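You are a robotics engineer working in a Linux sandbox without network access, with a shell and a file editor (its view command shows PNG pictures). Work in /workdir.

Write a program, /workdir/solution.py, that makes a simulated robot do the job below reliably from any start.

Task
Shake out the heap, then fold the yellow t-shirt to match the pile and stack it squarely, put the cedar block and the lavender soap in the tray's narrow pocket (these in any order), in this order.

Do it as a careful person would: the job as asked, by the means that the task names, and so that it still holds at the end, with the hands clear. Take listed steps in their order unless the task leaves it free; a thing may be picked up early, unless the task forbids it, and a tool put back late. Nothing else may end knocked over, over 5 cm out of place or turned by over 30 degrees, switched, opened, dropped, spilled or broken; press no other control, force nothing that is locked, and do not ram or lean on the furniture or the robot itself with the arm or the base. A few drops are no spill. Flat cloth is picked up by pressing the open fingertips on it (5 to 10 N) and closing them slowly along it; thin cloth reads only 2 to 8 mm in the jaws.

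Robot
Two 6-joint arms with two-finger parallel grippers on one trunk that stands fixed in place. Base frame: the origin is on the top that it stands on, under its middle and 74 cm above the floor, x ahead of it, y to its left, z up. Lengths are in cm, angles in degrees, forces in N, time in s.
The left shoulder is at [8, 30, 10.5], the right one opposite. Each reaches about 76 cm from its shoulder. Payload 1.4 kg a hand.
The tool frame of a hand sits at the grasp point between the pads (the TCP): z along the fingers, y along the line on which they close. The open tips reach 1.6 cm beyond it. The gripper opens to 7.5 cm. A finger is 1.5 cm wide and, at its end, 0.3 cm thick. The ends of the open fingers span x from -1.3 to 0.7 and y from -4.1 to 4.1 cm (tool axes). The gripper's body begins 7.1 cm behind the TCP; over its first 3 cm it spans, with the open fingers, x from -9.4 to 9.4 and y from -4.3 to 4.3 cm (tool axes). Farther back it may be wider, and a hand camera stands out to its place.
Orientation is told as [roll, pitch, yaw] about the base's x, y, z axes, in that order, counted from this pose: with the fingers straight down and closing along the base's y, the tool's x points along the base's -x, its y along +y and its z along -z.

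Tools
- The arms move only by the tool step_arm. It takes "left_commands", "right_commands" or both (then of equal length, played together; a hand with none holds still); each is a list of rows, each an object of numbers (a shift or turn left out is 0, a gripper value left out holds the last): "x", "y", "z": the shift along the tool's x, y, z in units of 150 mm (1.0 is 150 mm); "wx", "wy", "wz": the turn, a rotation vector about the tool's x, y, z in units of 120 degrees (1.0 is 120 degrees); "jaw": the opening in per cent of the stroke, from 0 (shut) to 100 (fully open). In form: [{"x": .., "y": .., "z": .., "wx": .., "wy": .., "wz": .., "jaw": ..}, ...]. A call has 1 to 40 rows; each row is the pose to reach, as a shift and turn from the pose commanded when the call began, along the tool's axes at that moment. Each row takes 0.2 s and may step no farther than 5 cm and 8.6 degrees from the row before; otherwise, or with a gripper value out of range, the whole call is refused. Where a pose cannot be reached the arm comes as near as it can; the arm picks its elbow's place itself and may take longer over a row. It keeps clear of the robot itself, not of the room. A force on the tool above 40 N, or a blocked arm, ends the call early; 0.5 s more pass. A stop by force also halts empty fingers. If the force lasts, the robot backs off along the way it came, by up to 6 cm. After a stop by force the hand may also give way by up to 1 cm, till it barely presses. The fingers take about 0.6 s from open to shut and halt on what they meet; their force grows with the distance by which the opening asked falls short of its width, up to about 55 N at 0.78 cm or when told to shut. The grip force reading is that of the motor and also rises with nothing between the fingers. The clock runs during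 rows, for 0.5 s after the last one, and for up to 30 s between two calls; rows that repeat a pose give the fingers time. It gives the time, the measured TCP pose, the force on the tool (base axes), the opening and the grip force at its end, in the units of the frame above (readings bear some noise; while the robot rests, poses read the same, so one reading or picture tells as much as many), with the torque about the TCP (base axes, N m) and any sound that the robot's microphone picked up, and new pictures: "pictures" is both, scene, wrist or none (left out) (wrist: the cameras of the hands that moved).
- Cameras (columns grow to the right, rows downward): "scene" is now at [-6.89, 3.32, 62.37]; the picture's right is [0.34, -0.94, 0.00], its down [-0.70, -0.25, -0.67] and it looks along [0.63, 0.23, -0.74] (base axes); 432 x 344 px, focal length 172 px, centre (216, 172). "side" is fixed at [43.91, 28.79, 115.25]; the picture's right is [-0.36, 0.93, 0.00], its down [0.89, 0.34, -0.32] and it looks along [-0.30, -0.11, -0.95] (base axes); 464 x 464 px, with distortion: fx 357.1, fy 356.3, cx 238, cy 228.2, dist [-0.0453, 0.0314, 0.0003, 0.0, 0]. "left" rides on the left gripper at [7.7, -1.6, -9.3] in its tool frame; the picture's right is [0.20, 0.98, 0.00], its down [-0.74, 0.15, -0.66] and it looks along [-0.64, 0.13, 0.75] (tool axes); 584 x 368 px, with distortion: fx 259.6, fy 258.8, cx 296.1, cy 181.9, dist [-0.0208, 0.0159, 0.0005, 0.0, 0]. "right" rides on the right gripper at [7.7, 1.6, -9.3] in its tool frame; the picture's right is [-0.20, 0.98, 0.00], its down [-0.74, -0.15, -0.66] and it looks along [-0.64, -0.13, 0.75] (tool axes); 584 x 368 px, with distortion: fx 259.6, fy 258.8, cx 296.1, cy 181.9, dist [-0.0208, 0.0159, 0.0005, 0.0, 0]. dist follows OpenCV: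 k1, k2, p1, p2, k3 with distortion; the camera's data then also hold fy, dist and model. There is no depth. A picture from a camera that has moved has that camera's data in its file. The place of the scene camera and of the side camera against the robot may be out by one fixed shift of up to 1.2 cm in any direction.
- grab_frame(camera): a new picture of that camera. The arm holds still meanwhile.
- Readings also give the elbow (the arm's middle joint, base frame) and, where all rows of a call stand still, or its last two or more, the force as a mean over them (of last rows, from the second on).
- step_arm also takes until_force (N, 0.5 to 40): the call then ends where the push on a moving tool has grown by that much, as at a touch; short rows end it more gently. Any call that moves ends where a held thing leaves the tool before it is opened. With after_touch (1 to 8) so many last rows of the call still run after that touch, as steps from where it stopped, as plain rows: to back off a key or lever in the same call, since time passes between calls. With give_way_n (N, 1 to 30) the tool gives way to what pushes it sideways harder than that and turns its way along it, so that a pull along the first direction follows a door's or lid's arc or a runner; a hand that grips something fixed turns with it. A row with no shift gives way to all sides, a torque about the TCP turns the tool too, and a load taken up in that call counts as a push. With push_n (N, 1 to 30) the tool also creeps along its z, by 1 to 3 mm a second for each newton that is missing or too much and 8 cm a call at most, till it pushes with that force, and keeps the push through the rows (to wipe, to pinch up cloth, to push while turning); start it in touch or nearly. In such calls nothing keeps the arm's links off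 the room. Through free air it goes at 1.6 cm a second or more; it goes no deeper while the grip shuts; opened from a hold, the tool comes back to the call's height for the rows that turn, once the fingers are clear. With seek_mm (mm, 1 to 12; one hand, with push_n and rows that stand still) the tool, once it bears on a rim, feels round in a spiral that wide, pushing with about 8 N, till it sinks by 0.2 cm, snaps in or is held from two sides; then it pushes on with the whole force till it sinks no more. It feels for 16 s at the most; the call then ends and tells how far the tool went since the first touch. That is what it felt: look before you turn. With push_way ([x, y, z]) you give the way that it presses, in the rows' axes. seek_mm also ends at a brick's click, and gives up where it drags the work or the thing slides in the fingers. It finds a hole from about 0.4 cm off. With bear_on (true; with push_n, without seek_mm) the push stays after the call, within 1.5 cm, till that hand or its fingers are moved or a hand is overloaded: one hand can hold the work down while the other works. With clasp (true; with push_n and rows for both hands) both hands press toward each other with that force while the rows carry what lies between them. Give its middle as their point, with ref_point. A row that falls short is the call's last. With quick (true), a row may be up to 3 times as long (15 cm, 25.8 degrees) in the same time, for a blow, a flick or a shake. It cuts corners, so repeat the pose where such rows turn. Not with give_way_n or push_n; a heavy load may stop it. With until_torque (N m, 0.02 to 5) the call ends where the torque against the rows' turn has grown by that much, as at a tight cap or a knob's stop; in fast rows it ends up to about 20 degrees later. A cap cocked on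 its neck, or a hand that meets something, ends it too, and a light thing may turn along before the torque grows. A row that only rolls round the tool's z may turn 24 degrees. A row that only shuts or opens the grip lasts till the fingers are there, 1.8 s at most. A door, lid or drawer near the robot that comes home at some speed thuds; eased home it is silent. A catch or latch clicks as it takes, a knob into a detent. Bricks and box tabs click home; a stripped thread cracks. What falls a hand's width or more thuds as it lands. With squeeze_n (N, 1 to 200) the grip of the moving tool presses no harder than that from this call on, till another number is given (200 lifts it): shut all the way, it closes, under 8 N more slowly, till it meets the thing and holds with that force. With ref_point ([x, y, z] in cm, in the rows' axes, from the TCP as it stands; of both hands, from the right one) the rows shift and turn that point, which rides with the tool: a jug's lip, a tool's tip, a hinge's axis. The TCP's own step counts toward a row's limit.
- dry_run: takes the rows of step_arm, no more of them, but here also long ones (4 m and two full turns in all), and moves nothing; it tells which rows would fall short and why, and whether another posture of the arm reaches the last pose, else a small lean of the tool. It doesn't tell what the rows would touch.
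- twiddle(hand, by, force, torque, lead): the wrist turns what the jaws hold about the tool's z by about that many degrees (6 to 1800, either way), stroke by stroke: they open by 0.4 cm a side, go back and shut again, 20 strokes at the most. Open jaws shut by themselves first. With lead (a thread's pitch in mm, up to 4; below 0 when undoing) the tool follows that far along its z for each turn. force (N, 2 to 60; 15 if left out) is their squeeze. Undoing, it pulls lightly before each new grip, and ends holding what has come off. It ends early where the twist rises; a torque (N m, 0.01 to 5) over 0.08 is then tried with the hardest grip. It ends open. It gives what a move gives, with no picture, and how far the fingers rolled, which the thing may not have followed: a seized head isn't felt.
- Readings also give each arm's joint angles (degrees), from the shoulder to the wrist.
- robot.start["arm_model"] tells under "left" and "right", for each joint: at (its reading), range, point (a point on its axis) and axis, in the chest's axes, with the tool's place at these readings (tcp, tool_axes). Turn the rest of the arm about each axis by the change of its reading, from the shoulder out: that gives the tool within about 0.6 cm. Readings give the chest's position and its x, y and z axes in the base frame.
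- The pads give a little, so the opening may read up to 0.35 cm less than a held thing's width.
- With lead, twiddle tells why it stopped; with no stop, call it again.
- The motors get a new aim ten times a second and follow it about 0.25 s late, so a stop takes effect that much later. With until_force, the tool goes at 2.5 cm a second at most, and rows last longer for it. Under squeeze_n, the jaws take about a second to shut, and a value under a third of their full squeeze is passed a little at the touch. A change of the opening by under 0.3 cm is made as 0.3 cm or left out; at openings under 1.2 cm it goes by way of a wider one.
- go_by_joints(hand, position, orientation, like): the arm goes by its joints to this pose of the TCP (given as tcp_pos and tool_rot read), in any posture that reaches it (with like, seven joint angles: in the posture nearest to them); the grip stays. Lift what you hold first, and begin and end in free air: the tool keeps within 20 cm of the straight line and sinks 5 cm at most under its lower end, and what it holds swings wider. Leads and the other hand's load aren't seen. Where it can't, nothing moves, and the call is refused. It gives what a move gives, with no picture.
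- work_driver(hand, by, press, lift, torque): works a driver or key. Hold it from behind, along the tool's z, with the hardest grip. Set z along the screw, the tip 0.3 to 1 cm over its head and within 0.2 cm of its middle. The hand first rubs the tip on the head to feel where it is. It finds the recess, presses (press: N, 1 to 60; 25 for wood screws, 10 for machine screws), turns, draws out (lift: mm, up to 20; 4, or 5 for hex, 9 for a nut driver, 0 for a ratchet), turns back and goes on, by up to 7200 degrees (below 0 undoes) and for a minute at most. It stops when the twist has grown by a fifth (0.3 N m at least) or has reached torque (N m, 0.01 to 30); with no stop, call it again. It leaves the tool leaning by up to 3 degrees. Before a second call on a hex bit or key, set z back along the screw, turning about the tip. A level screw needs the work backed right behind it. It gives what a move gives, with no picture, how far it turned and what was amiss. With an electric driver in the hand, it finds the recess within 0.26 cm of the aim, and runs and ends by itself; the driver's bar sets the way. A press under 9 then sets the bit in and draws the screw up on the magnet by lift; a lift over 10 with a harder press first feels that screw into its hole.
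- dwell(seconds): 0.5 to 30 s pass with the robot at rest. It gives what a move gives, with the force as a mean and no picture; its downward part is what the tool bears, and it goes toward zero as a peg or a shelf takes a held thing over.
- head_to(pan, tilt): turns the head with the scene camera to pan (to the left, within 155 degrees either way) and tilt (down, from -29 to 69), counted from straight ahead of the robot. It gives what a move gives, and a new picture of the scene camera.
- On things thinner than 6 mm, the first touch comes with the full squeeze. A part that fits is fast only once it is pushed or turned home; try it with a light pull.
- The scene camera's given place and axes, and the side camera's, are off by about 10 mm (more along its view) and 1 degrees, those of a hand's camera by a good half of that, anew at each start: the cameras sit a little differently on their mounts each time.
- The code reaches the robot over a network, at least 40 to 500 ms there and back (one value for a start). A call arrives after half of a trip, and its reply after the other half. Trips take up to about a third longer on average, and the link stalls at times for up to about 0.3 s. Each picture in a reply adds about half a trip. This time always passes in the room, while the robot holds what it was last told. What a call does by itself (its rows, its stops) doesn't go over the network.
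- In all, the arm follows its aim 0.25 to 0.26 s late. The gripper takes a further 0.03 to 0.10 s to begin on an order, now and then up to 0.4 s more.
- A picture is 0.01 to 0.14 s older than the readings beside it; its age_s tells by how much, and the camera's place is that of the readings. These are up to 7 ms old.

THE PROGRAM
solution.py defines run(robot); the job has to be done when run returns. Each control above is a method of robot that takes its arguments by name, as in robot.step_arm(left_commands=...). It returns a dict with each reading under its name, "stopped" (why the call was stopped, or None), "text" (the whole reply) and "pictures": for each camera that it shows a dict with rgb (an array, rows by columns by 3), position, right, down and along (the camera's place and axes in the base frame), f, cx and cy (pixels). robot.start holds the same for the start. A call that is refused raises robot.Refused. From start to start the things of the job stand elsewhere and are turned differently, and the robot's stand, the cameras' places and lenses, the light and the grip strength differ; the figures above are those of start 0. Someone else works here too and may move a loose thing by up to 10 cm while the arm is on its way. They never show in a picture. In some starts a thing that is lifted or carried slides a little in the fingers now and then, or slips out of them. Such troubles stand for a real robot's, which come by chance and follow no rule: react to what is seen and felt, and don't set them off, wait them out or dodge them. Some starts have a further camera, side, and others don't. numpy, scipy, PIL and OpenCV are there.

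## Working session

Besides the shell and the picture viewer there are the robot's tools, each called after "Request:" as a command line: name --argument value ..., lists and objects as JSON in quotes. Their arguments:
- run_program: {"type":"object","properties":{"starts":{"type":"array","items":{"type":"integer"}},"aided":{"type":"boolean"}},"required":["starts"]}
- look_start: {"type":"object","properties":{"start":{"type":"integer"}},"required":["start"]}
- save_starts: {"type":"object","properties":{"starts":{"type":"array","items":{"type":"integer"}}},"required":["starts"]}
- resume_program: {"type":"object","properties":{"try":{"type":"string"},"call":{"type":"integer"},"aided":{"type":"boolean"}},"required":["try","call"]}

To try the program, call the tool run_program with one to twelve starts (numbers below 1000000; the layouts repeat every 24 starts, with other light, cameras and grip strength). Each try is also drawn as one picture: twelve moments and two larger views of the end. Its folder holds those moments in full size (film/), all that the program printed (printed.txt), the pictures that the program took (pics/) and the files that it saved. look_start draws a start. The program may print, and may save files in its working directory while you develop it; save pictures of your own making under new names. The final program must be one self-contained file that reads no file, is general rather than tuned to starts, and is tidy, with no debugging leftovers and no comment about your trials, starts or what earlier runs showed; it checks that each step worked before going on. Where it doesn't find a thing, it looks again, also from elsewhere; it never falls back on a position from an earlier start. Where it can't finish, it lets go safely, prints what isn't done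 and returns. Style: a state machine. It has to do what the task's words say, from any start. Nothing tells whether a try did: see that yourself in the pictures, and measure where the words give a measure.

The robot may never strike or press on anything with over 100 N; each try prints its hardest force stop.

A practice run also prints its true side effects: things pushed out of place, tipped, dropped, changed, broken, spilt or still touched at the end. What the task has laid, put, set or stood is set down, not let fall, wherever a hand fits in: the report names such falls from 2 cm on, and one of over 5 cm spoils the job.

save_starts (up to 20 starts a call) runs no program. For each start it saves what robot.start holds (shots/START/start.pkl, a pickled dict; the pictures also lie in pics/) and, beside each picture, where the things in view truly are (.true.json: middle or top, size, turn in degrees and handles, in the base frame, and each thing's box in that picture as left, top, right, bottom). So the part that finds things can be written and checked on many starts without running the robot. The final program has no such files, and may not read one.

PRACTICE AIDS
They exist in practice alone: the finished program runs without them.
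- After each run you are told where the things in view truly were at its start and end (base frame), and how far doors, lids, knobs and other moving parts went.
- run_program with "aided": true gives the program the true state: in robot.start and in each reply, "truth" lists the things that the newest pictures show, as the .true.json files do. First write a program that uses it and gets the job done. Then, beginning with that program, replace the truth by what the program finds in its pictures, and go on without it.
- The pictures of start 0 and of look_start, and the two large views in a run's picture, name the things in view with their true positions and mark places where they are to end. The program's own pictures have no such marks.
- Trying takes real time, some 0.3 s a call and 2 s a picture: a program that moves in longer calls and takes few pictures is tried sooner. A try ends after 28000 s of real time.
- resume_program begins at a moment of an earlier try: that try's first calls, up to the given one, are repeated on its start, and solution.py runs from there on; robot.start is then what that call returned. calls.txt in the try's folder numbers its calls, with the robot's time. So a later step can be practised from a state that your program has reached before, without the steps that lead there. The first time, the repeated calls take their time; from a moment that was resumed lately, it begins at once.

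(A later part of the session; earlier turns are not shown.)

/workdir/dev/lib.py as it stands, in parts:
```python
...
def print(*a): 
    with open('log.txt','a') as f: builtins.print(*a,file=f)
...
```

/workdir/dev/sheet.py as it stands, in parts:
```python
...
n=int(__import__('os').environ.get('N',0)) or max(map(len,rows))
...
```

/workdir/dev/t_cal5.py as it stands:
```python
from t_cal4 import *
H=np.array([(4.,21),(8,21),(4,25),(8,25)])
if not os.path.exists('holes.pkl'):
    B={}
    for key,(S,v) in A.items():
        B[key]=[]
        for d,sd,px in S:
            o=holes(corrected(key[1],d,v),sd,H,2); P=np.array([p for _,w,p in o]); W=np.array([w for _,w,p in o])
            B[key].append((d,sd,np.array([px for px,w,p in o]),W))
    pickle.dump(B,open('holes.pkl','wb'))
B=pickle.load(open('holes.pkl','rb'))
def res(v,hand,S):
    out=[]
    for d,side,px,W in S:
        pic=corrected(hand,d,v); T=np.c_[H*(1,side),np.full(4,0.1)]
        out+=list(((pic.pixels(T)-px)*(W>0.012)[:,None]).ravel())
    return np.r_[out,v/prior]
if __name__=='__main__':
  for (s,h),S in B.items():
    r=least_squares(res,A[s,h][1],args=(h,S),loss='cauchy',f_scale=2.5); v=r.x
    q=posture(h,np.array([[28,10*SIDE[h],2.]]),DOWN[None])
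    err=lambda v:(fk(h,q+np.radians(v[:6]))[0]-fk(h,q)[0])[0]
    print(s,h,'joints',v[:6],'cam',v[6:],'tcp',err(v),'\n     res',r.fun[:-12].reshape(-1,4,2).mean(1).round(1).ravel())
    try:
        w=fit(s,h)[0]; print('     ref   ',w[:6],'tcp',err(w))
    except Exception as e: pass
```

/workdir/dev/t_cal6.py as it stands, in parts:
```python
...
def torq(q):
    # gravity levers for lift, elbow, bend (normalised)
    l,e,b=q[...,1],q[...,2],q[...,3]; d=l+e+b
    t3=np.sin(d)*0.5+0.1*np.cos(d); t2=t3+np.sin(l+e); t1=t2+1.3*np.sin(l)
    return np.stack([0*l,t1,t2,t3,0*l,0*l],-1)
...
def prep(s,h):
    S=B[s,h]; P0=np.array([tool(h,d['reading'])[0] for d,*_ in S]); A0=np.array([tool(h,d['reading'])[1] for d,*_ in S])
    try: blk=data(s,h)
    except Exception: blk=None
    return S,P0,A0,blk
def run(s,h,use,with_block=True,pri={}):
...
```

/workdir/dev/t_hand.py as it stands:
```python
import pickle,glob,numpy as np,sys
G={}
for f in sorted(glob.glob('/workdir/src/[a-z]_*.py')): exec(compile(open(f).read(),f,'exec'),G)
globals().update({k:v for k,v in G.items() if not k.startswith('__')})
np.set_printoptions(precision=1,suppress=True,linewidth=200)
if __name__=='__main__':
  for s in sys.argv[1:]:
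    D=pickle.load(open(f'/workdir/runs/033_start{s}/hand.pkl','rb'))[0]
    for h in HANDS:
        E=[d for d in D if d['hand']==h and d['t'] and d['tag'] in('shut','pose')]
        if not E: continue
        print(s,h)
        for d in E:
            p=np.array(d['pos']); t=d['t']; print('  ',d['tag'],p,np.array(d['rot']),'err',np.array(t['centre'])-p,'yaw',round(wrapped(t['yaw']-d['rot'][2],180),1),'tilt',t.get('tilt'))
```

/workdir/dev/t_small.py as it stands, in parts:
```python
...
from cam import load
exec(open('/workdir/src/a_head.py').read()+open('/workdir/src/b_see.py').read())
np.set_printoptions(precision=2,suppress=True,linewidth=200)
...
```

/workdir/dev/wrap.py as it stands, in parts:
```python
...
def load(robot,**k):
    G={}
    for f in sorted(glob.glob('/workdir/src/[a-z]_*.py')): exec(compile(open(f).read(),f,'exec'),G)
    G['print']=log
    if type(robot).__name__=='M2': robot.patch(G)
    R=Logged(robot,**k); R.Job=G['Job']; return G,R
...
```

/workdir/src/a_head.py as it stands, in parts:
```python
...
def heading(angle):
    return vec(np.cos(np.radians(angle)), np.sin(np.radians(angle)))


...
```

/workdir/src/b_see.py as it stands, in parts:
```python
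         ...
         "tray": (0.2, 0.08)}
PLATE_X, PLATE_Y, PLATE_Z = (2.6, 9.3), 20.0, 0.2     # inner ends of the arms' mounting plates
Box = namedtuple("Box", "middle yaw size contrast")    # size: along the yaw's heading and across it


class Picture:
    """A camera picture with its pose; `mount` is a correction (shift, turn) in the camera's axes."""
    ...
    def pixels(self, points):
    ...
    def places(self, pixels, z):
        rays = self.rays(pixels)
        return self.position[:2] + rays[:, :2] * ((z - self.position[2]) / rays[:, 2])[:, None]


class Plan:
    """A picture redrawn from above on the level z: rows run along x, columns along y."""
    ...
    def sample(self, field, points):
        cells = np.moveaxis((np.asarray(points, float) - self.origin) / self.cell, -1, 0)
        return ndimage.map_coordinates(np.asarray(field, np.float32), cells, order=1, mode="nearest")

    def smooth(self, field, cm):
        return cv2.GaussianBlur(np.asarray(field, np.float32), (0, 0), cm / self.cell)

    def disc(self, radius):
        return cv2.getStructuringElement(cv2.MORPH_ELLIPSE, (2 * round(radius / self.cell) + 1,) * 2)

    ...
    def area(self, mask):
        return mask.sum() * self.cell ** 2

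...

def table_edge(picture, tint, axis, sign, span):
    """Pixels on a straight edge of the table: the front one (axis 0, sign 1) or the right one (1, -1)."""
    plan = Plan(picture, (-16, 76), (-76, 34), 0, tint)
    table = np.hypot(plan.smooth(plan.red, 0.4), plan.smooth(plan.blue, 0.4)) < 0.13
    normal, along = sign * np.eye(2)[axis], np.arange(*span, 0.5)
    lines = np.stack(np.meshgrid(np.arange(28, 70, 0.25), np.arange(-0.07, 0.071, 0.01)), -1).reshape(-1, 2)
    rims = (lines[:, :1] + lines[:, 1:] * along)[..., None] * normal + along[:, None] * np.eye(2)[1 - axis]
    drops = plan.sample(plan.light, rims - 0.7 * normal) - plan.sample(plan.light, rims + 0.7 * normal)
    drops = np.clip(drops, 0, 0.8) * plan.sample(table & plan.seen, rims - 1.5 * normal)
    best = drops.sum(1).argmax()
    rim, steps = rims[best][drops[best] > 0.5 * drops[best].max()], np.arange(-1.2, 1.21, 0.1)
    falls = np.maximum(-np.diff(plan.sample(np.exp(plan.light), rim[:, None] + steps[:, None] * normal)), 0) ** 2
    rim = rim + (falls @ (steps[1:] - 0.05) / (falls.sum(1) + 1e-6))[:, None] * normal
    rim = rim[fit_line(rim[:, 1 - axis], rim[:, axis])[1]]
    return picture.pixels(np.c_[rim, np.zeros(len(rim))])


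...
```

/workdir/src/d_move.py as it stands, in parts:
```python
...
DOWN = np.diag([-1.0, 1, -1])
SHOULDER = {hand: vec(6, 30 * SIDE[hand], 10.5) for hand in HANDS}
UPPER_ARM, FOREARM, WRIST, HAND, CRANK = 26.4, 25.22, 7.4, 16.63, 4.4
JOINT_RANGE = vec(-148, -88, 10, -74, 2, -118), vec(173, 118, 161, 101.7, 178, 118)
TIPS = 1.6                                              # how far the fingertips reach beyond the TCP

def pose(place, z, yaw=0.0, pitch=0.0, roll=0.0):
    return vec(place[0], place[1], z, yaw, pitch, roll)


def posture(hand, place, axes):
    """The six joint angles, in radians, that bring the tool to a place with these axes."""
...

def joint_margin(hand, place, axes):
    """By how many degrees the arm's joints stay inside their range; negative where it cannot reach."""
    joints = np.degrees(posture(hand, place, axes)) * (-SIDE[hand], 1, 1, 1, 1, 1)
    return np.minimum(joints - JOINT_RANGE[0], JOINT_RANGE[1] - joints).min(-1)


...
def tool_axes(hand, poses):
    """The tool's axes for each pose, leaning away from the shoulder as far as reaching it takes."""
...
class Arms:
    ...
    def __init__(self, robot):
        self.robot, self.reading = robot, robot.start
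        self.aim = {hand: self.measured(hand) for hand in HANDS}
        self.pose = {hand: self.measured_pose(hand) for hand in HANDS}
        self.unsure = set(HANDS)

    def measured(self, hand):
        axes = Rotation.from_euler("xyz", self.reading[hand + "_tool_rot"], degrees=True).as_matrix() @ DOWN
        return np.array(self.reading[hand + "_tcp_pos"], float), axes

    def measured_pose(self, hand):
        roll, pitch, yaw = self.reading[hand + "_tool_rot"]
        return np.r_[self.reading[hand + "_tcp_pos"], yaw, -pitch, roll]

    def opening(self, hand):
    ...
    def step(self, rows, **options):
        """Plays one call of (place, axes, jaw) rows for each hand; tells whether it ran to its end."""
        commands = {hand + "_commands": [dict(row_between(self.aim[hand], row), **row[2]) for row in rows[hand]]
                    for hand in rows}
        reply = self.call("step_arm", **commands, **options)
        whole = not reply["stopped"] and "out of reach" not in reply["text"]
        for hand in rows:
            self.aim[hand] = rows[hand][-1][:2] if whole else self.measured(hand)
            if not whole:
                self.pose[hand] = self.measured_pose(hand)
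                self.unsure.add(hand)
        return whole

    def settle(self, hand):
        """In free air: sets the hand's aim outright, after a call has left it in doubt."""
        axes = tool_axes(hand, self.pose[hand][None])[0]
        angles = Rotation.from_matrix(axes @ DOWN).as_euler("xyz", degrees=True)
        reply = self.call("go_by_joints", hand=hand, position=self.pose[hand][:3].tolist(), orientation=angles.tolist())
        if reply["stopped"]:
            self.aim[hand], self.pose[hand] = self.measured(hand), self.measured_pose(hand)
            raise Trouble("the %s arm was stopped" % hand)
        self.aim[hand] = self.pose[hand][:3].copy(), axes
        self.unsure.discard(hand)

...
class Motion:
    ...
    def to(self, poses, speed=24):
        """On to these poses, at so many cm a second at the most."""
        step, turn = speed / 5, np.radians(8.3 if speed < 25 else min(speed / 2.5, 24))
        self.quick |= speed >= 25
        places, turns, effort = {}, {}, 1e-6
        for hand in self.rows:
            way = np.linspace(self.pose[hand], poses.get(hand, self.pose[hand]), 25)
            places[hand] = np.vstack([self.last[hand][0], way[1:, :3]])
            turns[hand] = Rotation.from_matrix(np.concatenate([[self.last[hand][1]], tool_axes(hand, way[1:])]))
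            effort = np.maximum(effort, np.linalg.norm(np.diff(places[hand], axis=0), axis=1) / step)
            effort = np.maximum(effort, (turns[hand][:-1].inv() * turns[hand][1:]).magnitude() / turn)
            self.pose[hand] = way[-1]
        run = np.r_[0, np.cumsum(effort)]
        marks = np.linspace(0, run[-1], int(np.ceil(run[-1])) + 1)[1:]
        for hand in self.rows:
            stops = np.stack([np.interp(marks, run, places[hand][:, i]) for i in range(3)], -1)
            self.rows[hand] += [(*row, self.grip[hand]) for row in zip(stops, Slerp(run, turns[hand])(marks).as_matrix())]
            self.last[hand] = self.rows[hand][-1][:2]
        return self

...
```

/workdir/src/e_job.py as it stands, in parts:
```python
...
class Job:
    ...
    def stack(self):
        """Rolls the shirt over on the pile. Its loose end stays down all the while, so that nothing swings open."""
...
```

```bash
cd /workdir/dev; cat > t_cal8.py <<'EOF'
from t_cal6 import *
import t_cal6
def err(h,p,pts,f):
    P0=np.array([(x,y*SIDE[h],z) for x,y,z in pts],float); ps=np.c_[P0,0*P0]; return f(h,P0,tool_axes(h,ps),p)[0]-P0
pts=[(28,10,2),(34,-12,2),(18,15,2),(12,56,2)]
old=t_cal6.true
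def new(h,P0,A0,p):
    q=posture(h,P0,A0); q0=posture(h,vec(39.7,29.5*SIDE[h],12),DOWN)
    P,A_=fk(h,q+np.radians(p['off']+p['flex']*(torq(q)-torq(q0))))
    return P-(fk(h,q0+np.radians(p['off']))[0]-fk(h,q0)[0])+p['shift'],A_
full={k:list(v) for k,v in B.items()}
for s,h in B:
    try: blk=prep(s,h)[3]
    except Exception: blk=None
    if not blk: continue
    B[s,h]=full[s,h]; t_cal6.true=old
    c,a,b,p=run(s,h,['tilt','shift'],True,{'shift':vec(1.2,1,.7)}); ref=err(h,p,pts,old)
    print(s,h,'ref',*ref[:,:2].round(1))
    t_cal6.true=new
    for name,use,pri,sel in (('null',[],{},range(9)),('null+z',['shift'],{'shift':vec(.1,.1,.5)},range(9)),('null+z+flex',['shift','flex'],{'shift':vec(.1,.1,.5)},range(9)),
        ('0,2,3',['shift'],{'shift':vec(.1,.1,.5)},(0,2,3)),('0,3,5',['shift'],{'shift':vec(.1,.1,.5)},(0,3,5)),('0,2,4,5',['shift'],{'shift':vec(.1,.1,.5)},(0,2,4,5)),('0,3',['shift'],{'shift':vec(.1,.1,.5)},(0,3))):
        B[s,h]=[full[s,h][i] for i in sel]
        c,a,b,p=run(s,h,use,False,pri)
        print('   %-12s %.0f %.2f'%(name,c,a),p['off'].round(1),p['shift'].round(1),p['flex'][1:4].round(1),'|',*(err(h,p,pts,new)-ref)[:,:2].round(1))
EOF
time python3 t_cal8.py
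```

```text
29 right ref [0.  0.7] [-0.3  0.9] [0.  0.8] [-0.9 -1.2]
   null         49 1.01 [ 0.1  0.9 -3.7  0.5 -1.2  3.9] [0. 0. 0.] [0. 0. 0.] | [0.3 0.4] [-0.2 -0.1] [0.4 0.5] [ 0.1 -0.3]
   null+z       14 0.36 [ 0.1  0.8 -1.5 -1.7 -1.2  3.5] [ 0.1 -0.2 -0.9] [0. 0. 0.] | [0.1 0.1] [-0. -0.] [0.1 0.1] [-0.  -0.1]
   null+z+flex  8 0.23 [ 0.1  0.4 -0.2 -2.5 -1.   3.3] [ 0.  -0.1 -0.8] [0.5 0.3 0. ] | [-0.1 -0.1] [ 0.  -0.1] [-0.1 -0.1] [0.  0.2]
   0,2,3        4 0.33 [-0.4 -0.  -0.4 -1.4 -0.1  2.8] [-0.   0.  -0.5] [0. 0. 0.] | [ 0.  -0.1] [ 0.3 -0.2] [-0.  -0.1] [0.3 0.7]
   0,3,5        4 0.31 [-0.1  0.3 -0.4 -1.9 -0.5  2.7] [ 0.   0.  -0.5] [0. 0. 0.] | [-0.1 -0.1] [ 0.1 -0.1] [-0.1 -0.1] [0.2 0.5]
   0,2,4,5      4 0.29 [-0.3  0.1 -0.5 -1.6 -0.4  2.6] [-0.   0.  -0.5] [0. 0. 0.] | [ 0. -0.] [ 0.2 -0.1] [-0. -0.] [0.2 0.5]
   0,3          3 0.30 [-0.2 -0.  -0.3 -1.6 -0.2  2.8] [-0.   0.  -0.5] [0. 0. 0.] | [-0.1 -0.1] [ 0.2 -0.2] [-0.1 -0.1] [0.3 0.6]
32 left ref [0.5 1.1] [0.6 1.4] [0.6 1.3] [ 0.8 -1.3]
   null         49 1.01 [-0.4  0.9 -2.5  6.2  1.5  0.6] [0. 0. 0.] [0. 0. 0.] | [ 0.2 -0.4] [-0.1 -0. ] [ 0.2 -0.5] [0.1 0.1]
   null+z       18 0.40 [-0.3  0.8 -0.6  4.2  1.4  1.1] [ 0.1  0.4 -0.8] [0. 0. 0.] | [0.  0.1] [0.  0.1] [0. 0.] [-0.1  0.1]
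   null+z+flex  15 0.42 [-0.3  0.4  0.   3.9  1.2  1.2] [ 0.   0.3 -0.7] [ 0.4 -0.3 -0.3] | [-0.1  0.1] [0.1 0.1] [-0.1  0.1] [ 0.  -0.1]
   0,2,3        6 0.39 [-0.4  0.3  0.1  4.3  1.3  1.1] [ 0.   0.  -0.1] [0. 0. 0.] | [-0.1  0. ] [ 0.1 -0. ] [-0.1  0. ] [ 0.2 -0.6]
   0,3,5        5 0.29 [-0.5  0.6  0.2  3.8  1.4  1.1] [ 0.   0.  -0.1] [0. 0. 0.] | [-0.2 -0. ] [-0.1 -0.1] [-0.2  0. ] [ 0.1 -0.4]
   0,2,4,5      6 0.34 [-0.3  0.4 -0.1  4.4  1.1  1.6] [ 0.  -0.  -0.3] [0. 0. 0.] | [-0.  -0.1] [ 0.1 -0. ] [-0.  -0.1] [ 0.1 -0.5]
   0,3          4 0.27 [-0.8  0.3  0.3  3.8  1.8  0.9] [ 0.  0. -0.] [0. 0. 0.] | [-0.2 -0. ] [-0.1 -0.2] [-0.1  0.1] [ 0.1 -0.3]
32 right ref [-0.1  0.2] [-0.2  0.2] [-0.2  0.3] [-0.2 -0.6]
   null         38 0.89 [-0.4  0.8 -2.2  0.7  0.8 -0.9] [0. 0. 0.] [0. 0. 0.] | [0.2 0.3] [-0.1 -0.1] [0.3 0.3] [ 0.1 -0.2]
   null+z       10 0.39 [-0.4  0.7 -0.6 -0.9  0.7 -1.3] [-0.  -0.1 -0.9] [0. 0. 0.] | [0. 0.] [-0. -0.] [0. 0.] [-0.2 -0.1]
   null+z+flex  6 0.27 [-0.4  0.3 -0.1 -1.   1.  -1.5] [-0.1 -0.  -0.8] [ 0.4 -0.4 -0.7] | [-0.1 -0. ] [-0.  -0.1] [-0. -0.] [-0.   0.2]
   0,2,3        3 0.28 [-0.1  0.3 -0.1 -0.9  0.2 -0.9] [-0.   0.  -0.6] [0. 0. 0.] | [0. 0.] [-0.   0.1] [ 0. -0.] [-0.1  0.2]
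   0,3,5        3 0.19 [-0.3  0.6 -0.2 -1.   0.8 -1.3] [-0.   0.  -0.7] [0. 0. 0.] | [-0.  0.] [-0.  0.] [-0.  0.] [-0.1  0.2]
   0,2,4,5      3 0.19 [-0.3  0.5 -0.3 -0.9  0.7 -1.3] [-0.   0.  -0.8] [0. 0. 0.] | [-0.  0.] [-0.1  0. ] [-0.  0.] [-0.1  0.2]
   0,3          2 0.30 [-0.1  0.2 -0.  -0.9  0.3 -0.9] [-0.   0.  -0.5] [0. 0. 0.] | [ 0. -0.] [0.  0.1] [ 0.1 -0.1] [-0.   0.3]
38 left ref [ 0.2 -0.8] [-0.2 -0.9] [ 0.2 -0.8] [-1.1  0.8]
   null         37 0.73 [-0.2  1.  -3.6  0.7  2.4 -0.3] [0. 0. 0.] [0. 0. 0.] | [ 0.3 -0.3] [-0.2  0.1] [ 0.3 -0.4] [0.  0.5]
   null+z       16 0.41 [-0.2  0.8 -2.  -0.9  2.6 -0.1] [-0.   0.1 -0.8] [0. 0. 0.] | [ 0.1 -0.1] [-0.  0.] [ 0.1 -0.1] [-0.2  0.3]
   null+z+flex  7 0.27 [-0.2  0.3 -0.3 -1.8  2.2  0.1] [-0.1 -0.  -0.7] [ 0.6 -0.1 -0. ] | [-0.1  0.1] [0.  0.1] [-0.1  0.1] [-0.  -0.2]
   0,2,3        5 0.31 [-0.1  0.3 -0.2 -1.7  2.2  0.2] [-0.  -0.  -0.8] [0. 0. 0.] | [-0.1  0.1] [0.2 0.1] [-0.1  0.2] [-0.  -0.4]
   0,3,5        5 0.28 [-0.1  0.4 -0.4 -1.8  2.   0.4] [ 0. -0. -1.] [0. 0. 0.] | [-0.1  0.1] [0.1 0.1] [-0.1  0.1] [ 0.  -0.3]
   0,2,4,5      5 0.27 [-0.1  0.5 -0.4 -1.8  2.   0.5] [-0.  -0.  -0.9] [0. 0. 0.] | [-0.1  0.1] [0.1 0. ] [-0.1  0.1] [-0.1 -0.3]
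   0,3          4 0.33 [-0.   0.1 -0.2 -1.5  1.9  0.2] [-0.  -0.  -0.8] [0. 0. 0.] | [-0.   0.2] [0.3 0.2] [-0.   0.2] [ 0.1 -0.4]
38 right ref [0.1 0.2] [-0.1  0. ] [0.1 0.3] [-0.1 -0.3]
   null         37 0.81 [-0.1  0.6 -2.9  2.2  0.1  2.9] [0. 0. 0.] [0. 0. 0.] | [0.3 0.2] [-0.1 -0.1] [0.3 0.3] [ 0.1 -0.3]
   null+z       11 0.39 [-0.1  0.5 -1.2  0.5  0.1  2.5] [ 0.  -0.1 -0.8] [0. 0. 0.] | [ 0. -0.] [-0.  -0.1] [ 0. -0.] [-0.1 -0.1]
   null+z+flex  6 0.28 [-0.1  0.2 -0.1 -0.1  0.3  2.4] [-0.  -0.  -0.8] [ 0.4  0.3 -0. ] | [-0.1 -0.1] [ 0.  -0.1] [-0.1 -0.1] [0.  0.2]
   0,2,3        5 0.34 [-0.1  0.2 -0.2  0.2  0.   2.6] [-0.   0.  -0.8] [0. 0. 0.] | [-0.  -0.2] [ 0.1 -0.1] [-0.  -0.2] [0.  0.4]
   0,3,5        4 0.20 [-0.1  0.5 -0.2 -0.2  0.1  2.4] [-0.  -0.  -0.8] [0. 0. 0.] | [-0.2 -0.1] [-0. -0.] [-0.2 -0.2] [-0.1  0.2]
   0,2,4,5      4 0.22 [-0.2  0.3 -0.4  0.2  0.3  2.2] [-0.   0.  -0.9] [0. 0. 0.] | [-0.1 -0.1] [ 0.1 -0. ] [-0.1 -0.1] [-0.   0.3]
   0,3          3 0.27 [ 0.3  0.1 -0.1 -0.3 -0.6  2.5] [ 0.   0.  -0.7] [0. 0. 0.] | [-0.1 -0.1] [-0.1  0.1] [-0.1 -0.2] [-0.   0.2]
48 right ref [-0.1  0.3] [-0.1  0.2] [-0.1  0.4] [-0.3 -0.5]
   null         37 0.87 [-0.5  0.8 -2.3  0.9  0.6  2. ] [0. 0. 0.] [0. 0. 0.] | [0.2 0.3] [-0.1 -0.1] [0.3 0.3] [ 0.  -0.2]
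   null+z       13 0.41 [-0.4  0.7 -0.7 -0.6  0.4  1.7] [-0.  -0.1 -0.9] [0. 0. 0.] | [0.  0.1] [-0.1 -0. ] [0.  0.1] [-0.2 -0. ]
   null+z+flex  11 0.35 [-0.4  0.5  0.  -1.1  0.5  1.6] [-0.  -0.  -0.8] [0.3 0.5 0.1] | [-0.1 -0. ] [-0. -0.] [-0.1  0. ] [-0.1  0.2]
   0,2,3        6 0.36 [-0.8  0.3 -0.3 -0.2  1.4  1.3] [-0.   0.  -0.5] [0. 0. 0.] | [ 0.1 -0. ] [ 0.2 -0.2] [0. 0.] [0.2 0.4]
   0,3,5        5 0.27 [-0.3  0.3 -0.2 -0.6  0.8  1.8] [-0.   0.  -0.4] [0. 0. 0.] | [-0.1 -0. ] [-0.1 -0.1] [-0.  -0.1] [0.1 0.2]
   0,2,4,5      6 0.30 [-0.7  0.1 -0.5 -0.1  1.2  1.1] [-0.   0.  -0.5] [0. 0. 0.] | [0.1 0. ] [ 0.2 -0.1] [0.1 0.1] [0.1 0.3]
   0,3          4 0.30 [-0.2  0.2 -0.2 -0.8  0.8  1.9] [-0.   0.  -0.5] [0. 0. 0.] | [-0.1 -0. ] [-0.2 -0. ] [-0.1 -0.1] [0.2 0. ]
45 right ref [-0.2  0.8] [-0.5  0.8] [-0.3  0.9] [-0.6 -1.2]
   null         38 0.86 [-0.2  0.9 -2.7 -0.4  0.5  3.3] [0. 0. 0.] [0. 0. 0.] | [0.2 0.2] [-0.2 -0.2] [0.2 0.3] [ 0.  -0.3]
   null+z       12 0.31 [-0.1  0.9 -1.1 -2.1  0.4  3. ] [ 0.  -0.  -0.9] [0. 0. 0.] | [0. 0.] [-0.1 -0. ] [0.  0.1] [-0.1 -0.1]
   null+z+flex  8 0.29 [-0.1  0.6 -0.  -2.7  0.5  2.9] [ 0.   0.  -0.8] [0.4 0.3 0.3] | [-0.1 -0.1] [-0.  -0.1] [-0.1 -0.1] [-0.1  0.2]
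   0,2,3        4 0.36 [-0.   0.5 -0.4 -2.2  0.   3.4] [-0.   0.  -0.3] [0. 0. 0.] | [-0.  -0.1] [ 0.  -0.1] [-0.  -0.1] [-0.1  0.2]
   0,3,5        4 0.28 [-0.1  0.8 -0.4 -2.5  0.4  2.8] [-0.   0.  -0.4] [0. 0. 0.] | [-0.1 -0.1] [-0.1 -0.1] [-0.1 -0.1] [-0.1  0.1]
   0,2,4,5      5 0.34 [-0.2  0.5 -0.8 -2.   0.6  2.7] [-0.   0.  -0.6] [0. 0. 0.] | [-0. -0.] [-0.  -0.1] [-0. -0.] [-0.   0.1]
   0,3          3 0.31 [ 0.1  0.4 -0.2 -2.4 -0.1  2.9] [-0.   0.  -0.2] [0. 0. 0.] | [-0.  -0.1] [-0. -0.] [-0.  -0.2] [-0.1  0.2]
real	0m21.693s
user	0m21.057s
sys	0m0.823s
```

```bash
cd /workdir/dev
python3 - <<'EOF'
from ed import Ed
import re
s=open('/workdir/src/b_see.py').read()
s=s.replace('''PLATE_X, PLATE_Y, PLATE_Z = (2.6, 9.3), 20.0, 0.2     # inner ends of the arms' mounting plates
''','''PLATE_X, PLATE_Y, PLATE_Z = (2.6, 9.3), 20.0, 0.2     # inner ends of the arms' mounting plates
PLATE_HOLES = np.array([(x, y, 0.1) for y in (21, 25) for x in (4, 8)])
''')
s=s.replace('''def table_edge(''','''def plate_holes(picture, side):
    """The places and the pixels of those screw holes in a mounting plate that a hand's camera shows."""
    plan, holes = Plan(picture, (-4, 16), sorted((side * 14, side * 32)), 0.1, cell=0.1), PLATE_HOLES * (1, side, 1)
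    light = plan.smooth(plan.light, 0.12)
    spots = np.clip(light - cv2.morphologyEx(light, cv2.MORPH_OPEN, plan.disc(0.6)), 0, 0.35) * plan.seen
    middle, shifts = holes[:, :2].mean(0), np.stack(np.meshgrid(*[np.arange(-6, 6, 0.15)] * 2), -1).reshape(-1, 1, 2)
    trials = np.vstack([middle + shifts + scale * (holes[:, :2] - middle) @ np.array([heading(turn), heading(turn + 90)])
                        for turn in range(-9, 10, 3) for scale in (0.93, 1, 1.07)])
    found = []
    for hole, place in zip(holes, trials[np.sqrt(plan.sample(plan.smooth(spots, 0.2), trials)).sum(1).argmax()]):
        weights = np.maximum(spots - 0.08, 0) * (np.hypot(plan.x - place[0], plan.y - place[1]) < 0.65)
        if plan.area(weights) > 0.015:
            found.append((hole, picture.pixels([np.average(field, weights=weights) for field in (plan.x, plan.y)] + [hole[2]])))
    return found if len(found) > 2 else []


def table_edge(''')
open('/workdir/src/b_see.py','w').write(s)

s=open('/workdir/src/d_move.py').read()
s=s.replace('''TIPS = 1.6 ''','''REST, SAG = vec(39.7, 29.5, 12), 0.8                    # where the left TCP is as it reads, but for this sag
ERROR_SPREAD = vec(0.6, 0.5, 0.5, 2.5, 1.7, 2.7, 0.3, 0.3, 0.5, 0.35, 0.35, 0.35)   # six joints, then the camera's mount
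TIPS = 1.6 ''')
s=s.replace('''def joint_margin(''','''def tool_at(hand, joints):
    """The tool's place and axes at these joint angles."""
    swing, lift, elbow, bend, aside, roll = np.moveaxis(joints, -1, 0)[..., None]
    way = lambda dip: np.concatenate([np.sin(dip) * np.cos(swing), np.sin(dip) * np.sin(swing), np.cos(dip)], -1)
    dip, level = lift + elbow + bend, way(0 * lift + np.pi / 2)
    wrist = SHOULDER[hand] + 2 * level + UPPER_ARM * way(lift) + FOREARM * way(lift + elbow) + WRIST * way(dip)
    z = np.sin(aside) * way(dip) - np.cos(aside) * np.cross((0, 0, 1), level)
    x = np.cos(roll) * way(dip + np.pi / 2) + np.sin(roll) * np.cross(z, way(dip + np.pi / 2))
    return wrist + CRANK * x + HAND * z, np.stack([x, np.cross(z, x), z], -1)


def deviation(hand, place, axes, offsets):
    """The shift and the turn from where the tool reads to where it is, when the joints are off by these angles."""
    def change(joints, offsets):
        (read, read_axes), (true, true_axes) = tool_at(hand, joints), tool_at(hand, joints + np.radians(offsets))
        return true - read, true_axes @ np.swapaxes(read_axes, -1, -2)

    rest = REST * (1, SIDE[hand], 1)
    farther = np.linalg.norm((place - SHOULDER[hand])[..., :2], axis=-1) - np.linalg.norm((rest - SHOULDER[hand])[:2])
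    shift, turn = change(posture(hand, place, axes), offsets + np.multiply.outer(farther, (0, 0.02, 0, 0, 0, 0)))
    return shift - change(posture(hand, rest, DOWN), offsets)[0] - (0, 0, SAG), turn


def hand_picture(hand, tool, data, errors):
    """A hand camera's picture from its true place, given the tool's pose as read and the arm's errors."""
    shift, turn = deviation(hand, *tool, errors[:6])
    axes = {name: turn @ data[name] for name in ("right", "down", "along")}
    return Picture({**data, **axes, "position": tool[0] + shift + turn @ (data["position"] - tool[0])}, errors[6:])


def arm_errors(hand, sights):
    """The errors that best explain these sights of known places: (tool, picture's data, place, pixel)."""
    def misses(errors):
        return np.concatenate([hand_picture(hand, tool, data, errors).pixels(place) - pixel
                               for tool, data, place, pixel in sights] + [errors / ERROR_SPREAD])

    start = least_squares(misses, np.zeros(12), loss="soft_l1", f_scale=3).x
    return least_squares(misses, start, loss="cauchy", f_scale=3).x


def joint_margin(''')
s=s.replace('''        self.robot, self.reading = robot, robot.start
''','''        self.robot, self.reading = robot, robot.start
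        self.errors = {hand: np.zeros(12) for hand in HANDS}
''')
s=s.replace('''        return np.r_[self.reading[hand + "_tcp_pos"], yaw, -pitch, roll]
''','''        return np.r_[self.reading[hand + "_tcp_pos"], yaw, -pitch, roll] + self.correction(hand, *self.measured(hand))

    def correction(self, hand, place, axes):
        """What a pose as read lacks in x, y and yaw. Heights stay as they read."""
        shift, turn = deviation(hand, place, axes, self.errors[hand][:6])
        return np.concatenate([shift * (1, 1, 0), Rotation.from_matrix(turn).as_rotvec(degrees=True)[..., ::-1] * (1, 0, 0)], -1)

    def aims(self, hand, poses):
        """The places and axes to ask for, so that the tool comes to these poses."""
        poses = np.array(poses, float)
        poses -= self.correction(hand, poses[:, :3], tool_axes(hand, poses))
        return poses[:, :3], tool_axes(hand, poses)

    def picture(self, hand):
        return hand_picture(hand, self.measured(hand), self.reading["pictures"][hand], self.errors[hand])
''')
s=s.replace('''        axes = tool_axes(hand, self.pose[hand][None])[0]
        angles''','''        (place,), (axes,) = self.aims(hand, [self.pose[hand]])
        angles''')
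s=s.replace("position=self.pose[hand][:3].tolist()","position=place.tolist()").replace("self.aim[hand] = self.pose[hand][:3].copy(), axes","self.aim[hand] = place, axes")
s=s.replace('''for row in
                                         zip(np.array(way)[:, :3], tool_axes(hand, np.array(way)))]''','''for row in zip(*self.aims(hand, way))]''')
s=s.replace('''            places[hand] = np.vstack([self.last[hand][0], way[1:, :3]])
            turns[hand] = Rotation.from_matrix(np.concatenate([[self.last[hand][1]], tool_axes(hand, way[1:])]))
''','''            points, axes = self.arms.aims(hand, way[1:])
            places[hand] = np.vstack([self.last[hand][0], points])
            turns[hand] = Rotation.from_matrix(np.concatenate([[self.last[hand][1]], axes]))
''')
open('/workdir/src/d_move.py','w').write(s)
EOF
cat > t_cal9.py <<'EOF'
from t_hand import *
np.set_printoptions(precision=1,suppress=True,linewidth=200)
def tool(hand,r): return np.array(r[hand+'_tcp_pos'],float),Rotation.from_euler('xyz',r[hand+'_tool_rot'],degrees=True).as_matrix()@DOWN
import time
for s in (29,32,38,48,45,26):
    D=pickle.load(open(f'/workdir/runs/034_start{s}/views.pkl','rb'))
    for h in HANDS:
        E=[d for d in D if d['hand']==h]; v=np.zeros(12); S=[]; n=[]; t=time.time()
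        for i,sd in ((0,1),(2,-1),(3,-1),(5,1)):
            d=E[i]; T=tool(h,d['reading']); f=plate_holes(hand_picture(h,T,d['pic'],v),sd*SIDE[h]); n.append(len(f))
            S+=[(T,d['pic'],*x) for x in f]; v=arm_errors(h,S)
        r=np.array([hand_picture(h,T,p,v).pixels(a)-b for T,p,a,b in S])
        P=np.array([(x,y*SIDE[h],2) for x,y in ((28,10),(34,-12),(18,15),(12,56))],float)
        print(s,h,n,'%.2f %.1fs'%(r.std(),time.time()-t),v[:6],*deviation(h,P,tool_axes(h,np.c_[P,0*P]),v[:6])[0])
EOF
python3 t_cal9.py; cat ed.py; cat bulk.py gapcheck.py; cat sheet.py
```

```text
29 left [4, 4, 4, 4] 0.24 5.6s [ 0.4  0.5  0.  -1.5 -1.2  2.9] [-0.3 -0.3 -0.6] [-0.3 -0.3 -1.1] [-0.3 -0.5 -0.5] [-0.3  0.6 -0.7]
29 right [4, 4, 4, 4] 0.26 5.7s [-0.1  0.1 -0.2 -2.  -0.6  2.9] [-0.   0.6 -0.7] [-0.2  0.8 -1. ] [-0.   0.8 -0.7] [-0.8 -0.8 -0.6]
32 left [4, 4, 4, 4] 0.31 8.8s [-0.4  0.3  0.2  4.1  1.3  1.3] [ 0.4  1.1 -0.9] [ 0.6  1.4 -1.5] [ 0.6  1.3 -0.8] [ 0.9 -1.8 -0.8]
32 right [4, 4, 4, 4] 0.30 6.9s [-0.2  0.5  0.2 -1.4  0.6 -1.1] [-0.2  0.2 -0.7] [-0.3  0.3 -1.1] [-0.3  0.3 -0.5] [-0.3 -0.4 -0.7]
38 left [4, 4, 4, 4] 0.26 8.3s [-0.2  0.3 -0.1 -2.1  2.1  0.2] [ 0.1 -0.6 -0.8] [-0.1 -0.9 -1.2] [ 0.1 -0.7 -0.7] [-1.1  0.6 -0.4]
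38 right [4, 4, 4, 4] 0.24 7.8s [-0.1  0.2 -0.2 -0.1  0.2  2.5] [-0.   0.1 -0.7] [-0.1 -0.  -1.1] [-0.   0.1 -0.6] [-0.1 -0.1 -0.7]
48 left [4, 4, 4, 4] 0.22 10.1s [ 0.5  0.5  0.1  4.7 -1.3  0.4] [ 0.3  1.2 -0.7] [ 0.7  1.8 -1.4] [ 0.3  1.3 -0.6] [ 1.4 -2.  -1. ]
48 right [4, 4, 4, 4] 0.25 8.1s [-0.5  0.2 -0.1 -0.8  0.9  1.7] [-0.   0.3 -0.7] [-0.   0.2 -1. ] [-0.1  0.4 -0.6] [-0.2 -0.3 -0.7]
45 left [4, 4, 4, 4] 0.26 8.0s [ 1.2  0.8 -0.1  2.8 -3.   3.5] [ 0.   0.7 -0.6] [ 0.4  1.3 -1.3] [-0.1  0.6 -0.4] [ 1.  -1.2 -1. ]
45 right [4, 4, 4, 4] 0.28 8.3s [-0.1  0.6 -0.1 -2.7  0.4  3. ] [-0.3  0.7 -0.7] [-0.6  0.8 -1. ] [-0.4  0.8 -0.5] [-0.7 -1.1 -0.6]
26 left [4, 4, 4, 4] 0.17 6.2s [-0.3 -0.1  0.1 -0.9  1.5  5.1] [ 0.1 -0.2 -0.8] [-0.  -0.4 -1.1] [ 0.2 -0.3 -0.8] [-0.5  0.2 -0.6]
26 right [4, 4, 4, 4] 0.24 7.0s [ 1.   0.   0.1 -1.5 -2.9  0.3] [ 0.   0.3 -0.9] [-0.3  0.7 -1.2] [ 0.2  0.3 -0.8] [-0.7 -0.5 -0.5]
import re
class Ed:
    def __init__(s,f='/workdir/src/e_job.py'): s.f=f; s.s=open(f).read()
    def rep(s,a,b):
        assert s.s.count(a)>=1,a
        s.s=s.s.replace(a,b,1)
    def method(s,name,new):
        m=re.search(r'    def %s\(.*?(?=\n\n    def |\n\n    # ----|\n\n\n\S|\n\Z)'%name,s.s,re.S); assert m,name
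        s.s=s.s[:m.start()]+new.strip('\n')+s.s[m.end():]
    def func(s,name,new):
        m=re.search(r'(?<=\n)def %s\(.*?(?=\n\n\n\S|\n\Z)'%name,s.s,re.S); assert m,name
        s.s=s.s[:m.start()]+new.strip('\n')+s.s[m.end():]
    def save(s): open(s.f,'w').write(s.s)
HAND_BULK = np.array([(-4.4, 0, -13.5, 3.5), (-4.4, 0, -10.5, 3.6), (-4.4, 2, -8.3, 3), (-4.4, -2, -8.3, 3),
                      (-6.9, 0, -8.3, 2.8), (-1.9, 0, -8.3, 2.8), (-2.5, 0, -5, 2.8), (-0.8, 0, -1.5, 2.2),
                      (2, 0, -9.2, 1.3), (5, 0, -9.5, 1.3), (8.4, 0, -9.7, 2.4)])
POLE = np.array([(-0.275 * z, 0, z, 5.0 if z < 6 else 2.5) for z in range(0, 60, 4)])
def bulk(hand, places, axes):
    """The arm's body as balls (x, y, z, radius), from its base to its fingers, for each of several poses."""
    swing, lift, elbow, bend = posture(hand, places, axes).T[:4, :, None]
    way = lambda angle: np.c_[np.sin(angle) * np.cos(swing), np.sin(angle) * np.sin(swing), np.cos(angle)]
    root = SHOULDER[hand] + 2 * way(0 * lift + np.pi / 2)
    knee = root + UPPER_ARM * way(lift)
    hump, cuff = knee + 5 * way(lift + elbow - np.pi / 2), knee + FOREARM * way(lift + elbow)
    wrist = cuff + WRIST * way(lift + elbow + bend)
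    links = [(0 * root + SHOULDER[hand] - (0, 0, 7), root, 4.6, 2), (root + 5 * way(lift), knee - 4 * way(lift), 3.3, 5),
             (knee, hump + 2 * way(lift + elbow), 4.8, 2), (hump + 6 * way(lift + elbow), cuff, 3.7, 5),
             (wrist, wrist + 7 * way(lift + elbow + bend - np.pi / 2), 3.6, 3)]
    balls = [np.c_[a + share * (b - a), np.full(len(a), radius)] for a, b, radius, count in links
             for share in np.linspace(0, 1, count)]
    balls += [np.c_[places + axes @ ball[:3], np.full(len(places), ball[3])] for ball in HAND_BULK]
    return np.stack(balls, 1)


def room(first, second):
    """The least gap between two sets of balls."""
    apart = np.linalg.norm(first[..., :, None, :3] - second[..., None, :, :3], axis=-1)
    return (apart - first[..., :, None, 3] - second[..., None, :, 3]).min((-1, -2))


exec(open('/workdir/dev/bulk.py').read())
_step=Arms.step
def step(self, rows, **o):
    n=len(next(iter(rows.values())))
    B=[bulk(h,*(map(np.array,zip(*[r[:2] for r in rows[h]])) if h in rows else (np.tile(self.aim[h][0],(n,1)),np.tile(self.aim[h][1],(n,1,1))))) for h in HANDS]
    g=room(*B); own=np.minimum(*[np.minimum(room(b[:,14:],b[:,:7]),room(b,POLE)) for b in B])
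    if g.min()<3 or own.min()<0.5: print('   gap %.1f row %d own %.1f row %d of %d'%(g.min(),g.argmin(),own.min(),own.argmin(),n))
    return _step(self,rows,**o)
Arms.step=step
"""sheet.py RUN cam cols(comma list of indices or all) starts...  -> out/a.png ; ortho views with state names"""
import sys,glob,re
from cam import *
run,c,cols=sys.argv[1],sys.argv[2],sys.argv[3];L=[];S=float(__import__('os').environ.get('S',4.6))
rows=[]
for s in sys.argv[4:]:
    F=sorted(glob.glob(f'/workdir/runs/{run}_start{s}/pics/*_{c}.png'))[1:]
    idx=range(len(F)) if cols=='all' else [int(i) for i in cols.split(',')]
    row=[]
    for i in idx:
        if -len(F)<=i<len(F):
            a=ortho(load(F[i]),xr=(2,58),yr=(-28,36),s=S,gridl=False);cv2.putText(a,f'{s} {F[i].split("/")[-1][:3]}',(3,14),0,.5,(0,255,255),1);row.append(a)
        else: row.append(np.zeros((10,10,3),np.uint8))
    rows.append(row)
n=int(__import__('os').environ.get('N',0)) or max(map(len,rows))
for r in rows: L+=r+[np.zeros((10,10,3),np.uint8)]*(-len(r)%n)
cv2.imwrite('/workdir/out/a.png',grid(L,n))
```

```bash
cd /workdir/dev; python3 - <<'EOF'
s=open('/workdir/src/b_see.py').read()
s=s.replace('''    return found if len(found) > 2 else []''','''    return [np.array(column) for column in zip(*found)] if len(found) > 2 else None''')
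open('/workdir/src/b_see.py','w').write(s)
s=open('/workdir/src/d_move.py').read()
s=s.replace('''(tool, picture's data, place, pixel)''','''(tool, picture's data, places, pixels)''')
s=s.replace('''[hand_picture(hand, tool, data, errors).pixels(place) - pixel
                               for tool, data, place, pixel in sights]''','''[(hand_picture(hand, tool, data, errors).pixels(places) - pixels).ravel()
                               for tool, data, places, pixels in sights]''')
open('/workdir/src/d_move.py','w').write(s)
EOF
ls /workdir/runs/032_start36/pics | head -30; S=5.2 N=4 python3 sheet.py 032 side 0 26 43 40 30 36 48 32 29 38 41 45 33
```

```text
000_left.json
000_left.png
000_right.json
000_right.png
000_scene.json
000_scene.png
000_side.json
000_side.png
004_scene.json
004_scene.png
005_scene.json
005_scene.png
014_scene.json
014_scene.png
015_side.json
015_side.png
032_scene.json
032_scene.png
033_side.json
033_side.png
050_scene.json
050_scene.png
051_side.json
051_side.png
072_scene.json
072_scene.png
073_side.json
073_side.png
075_right.json
075_right.png
```

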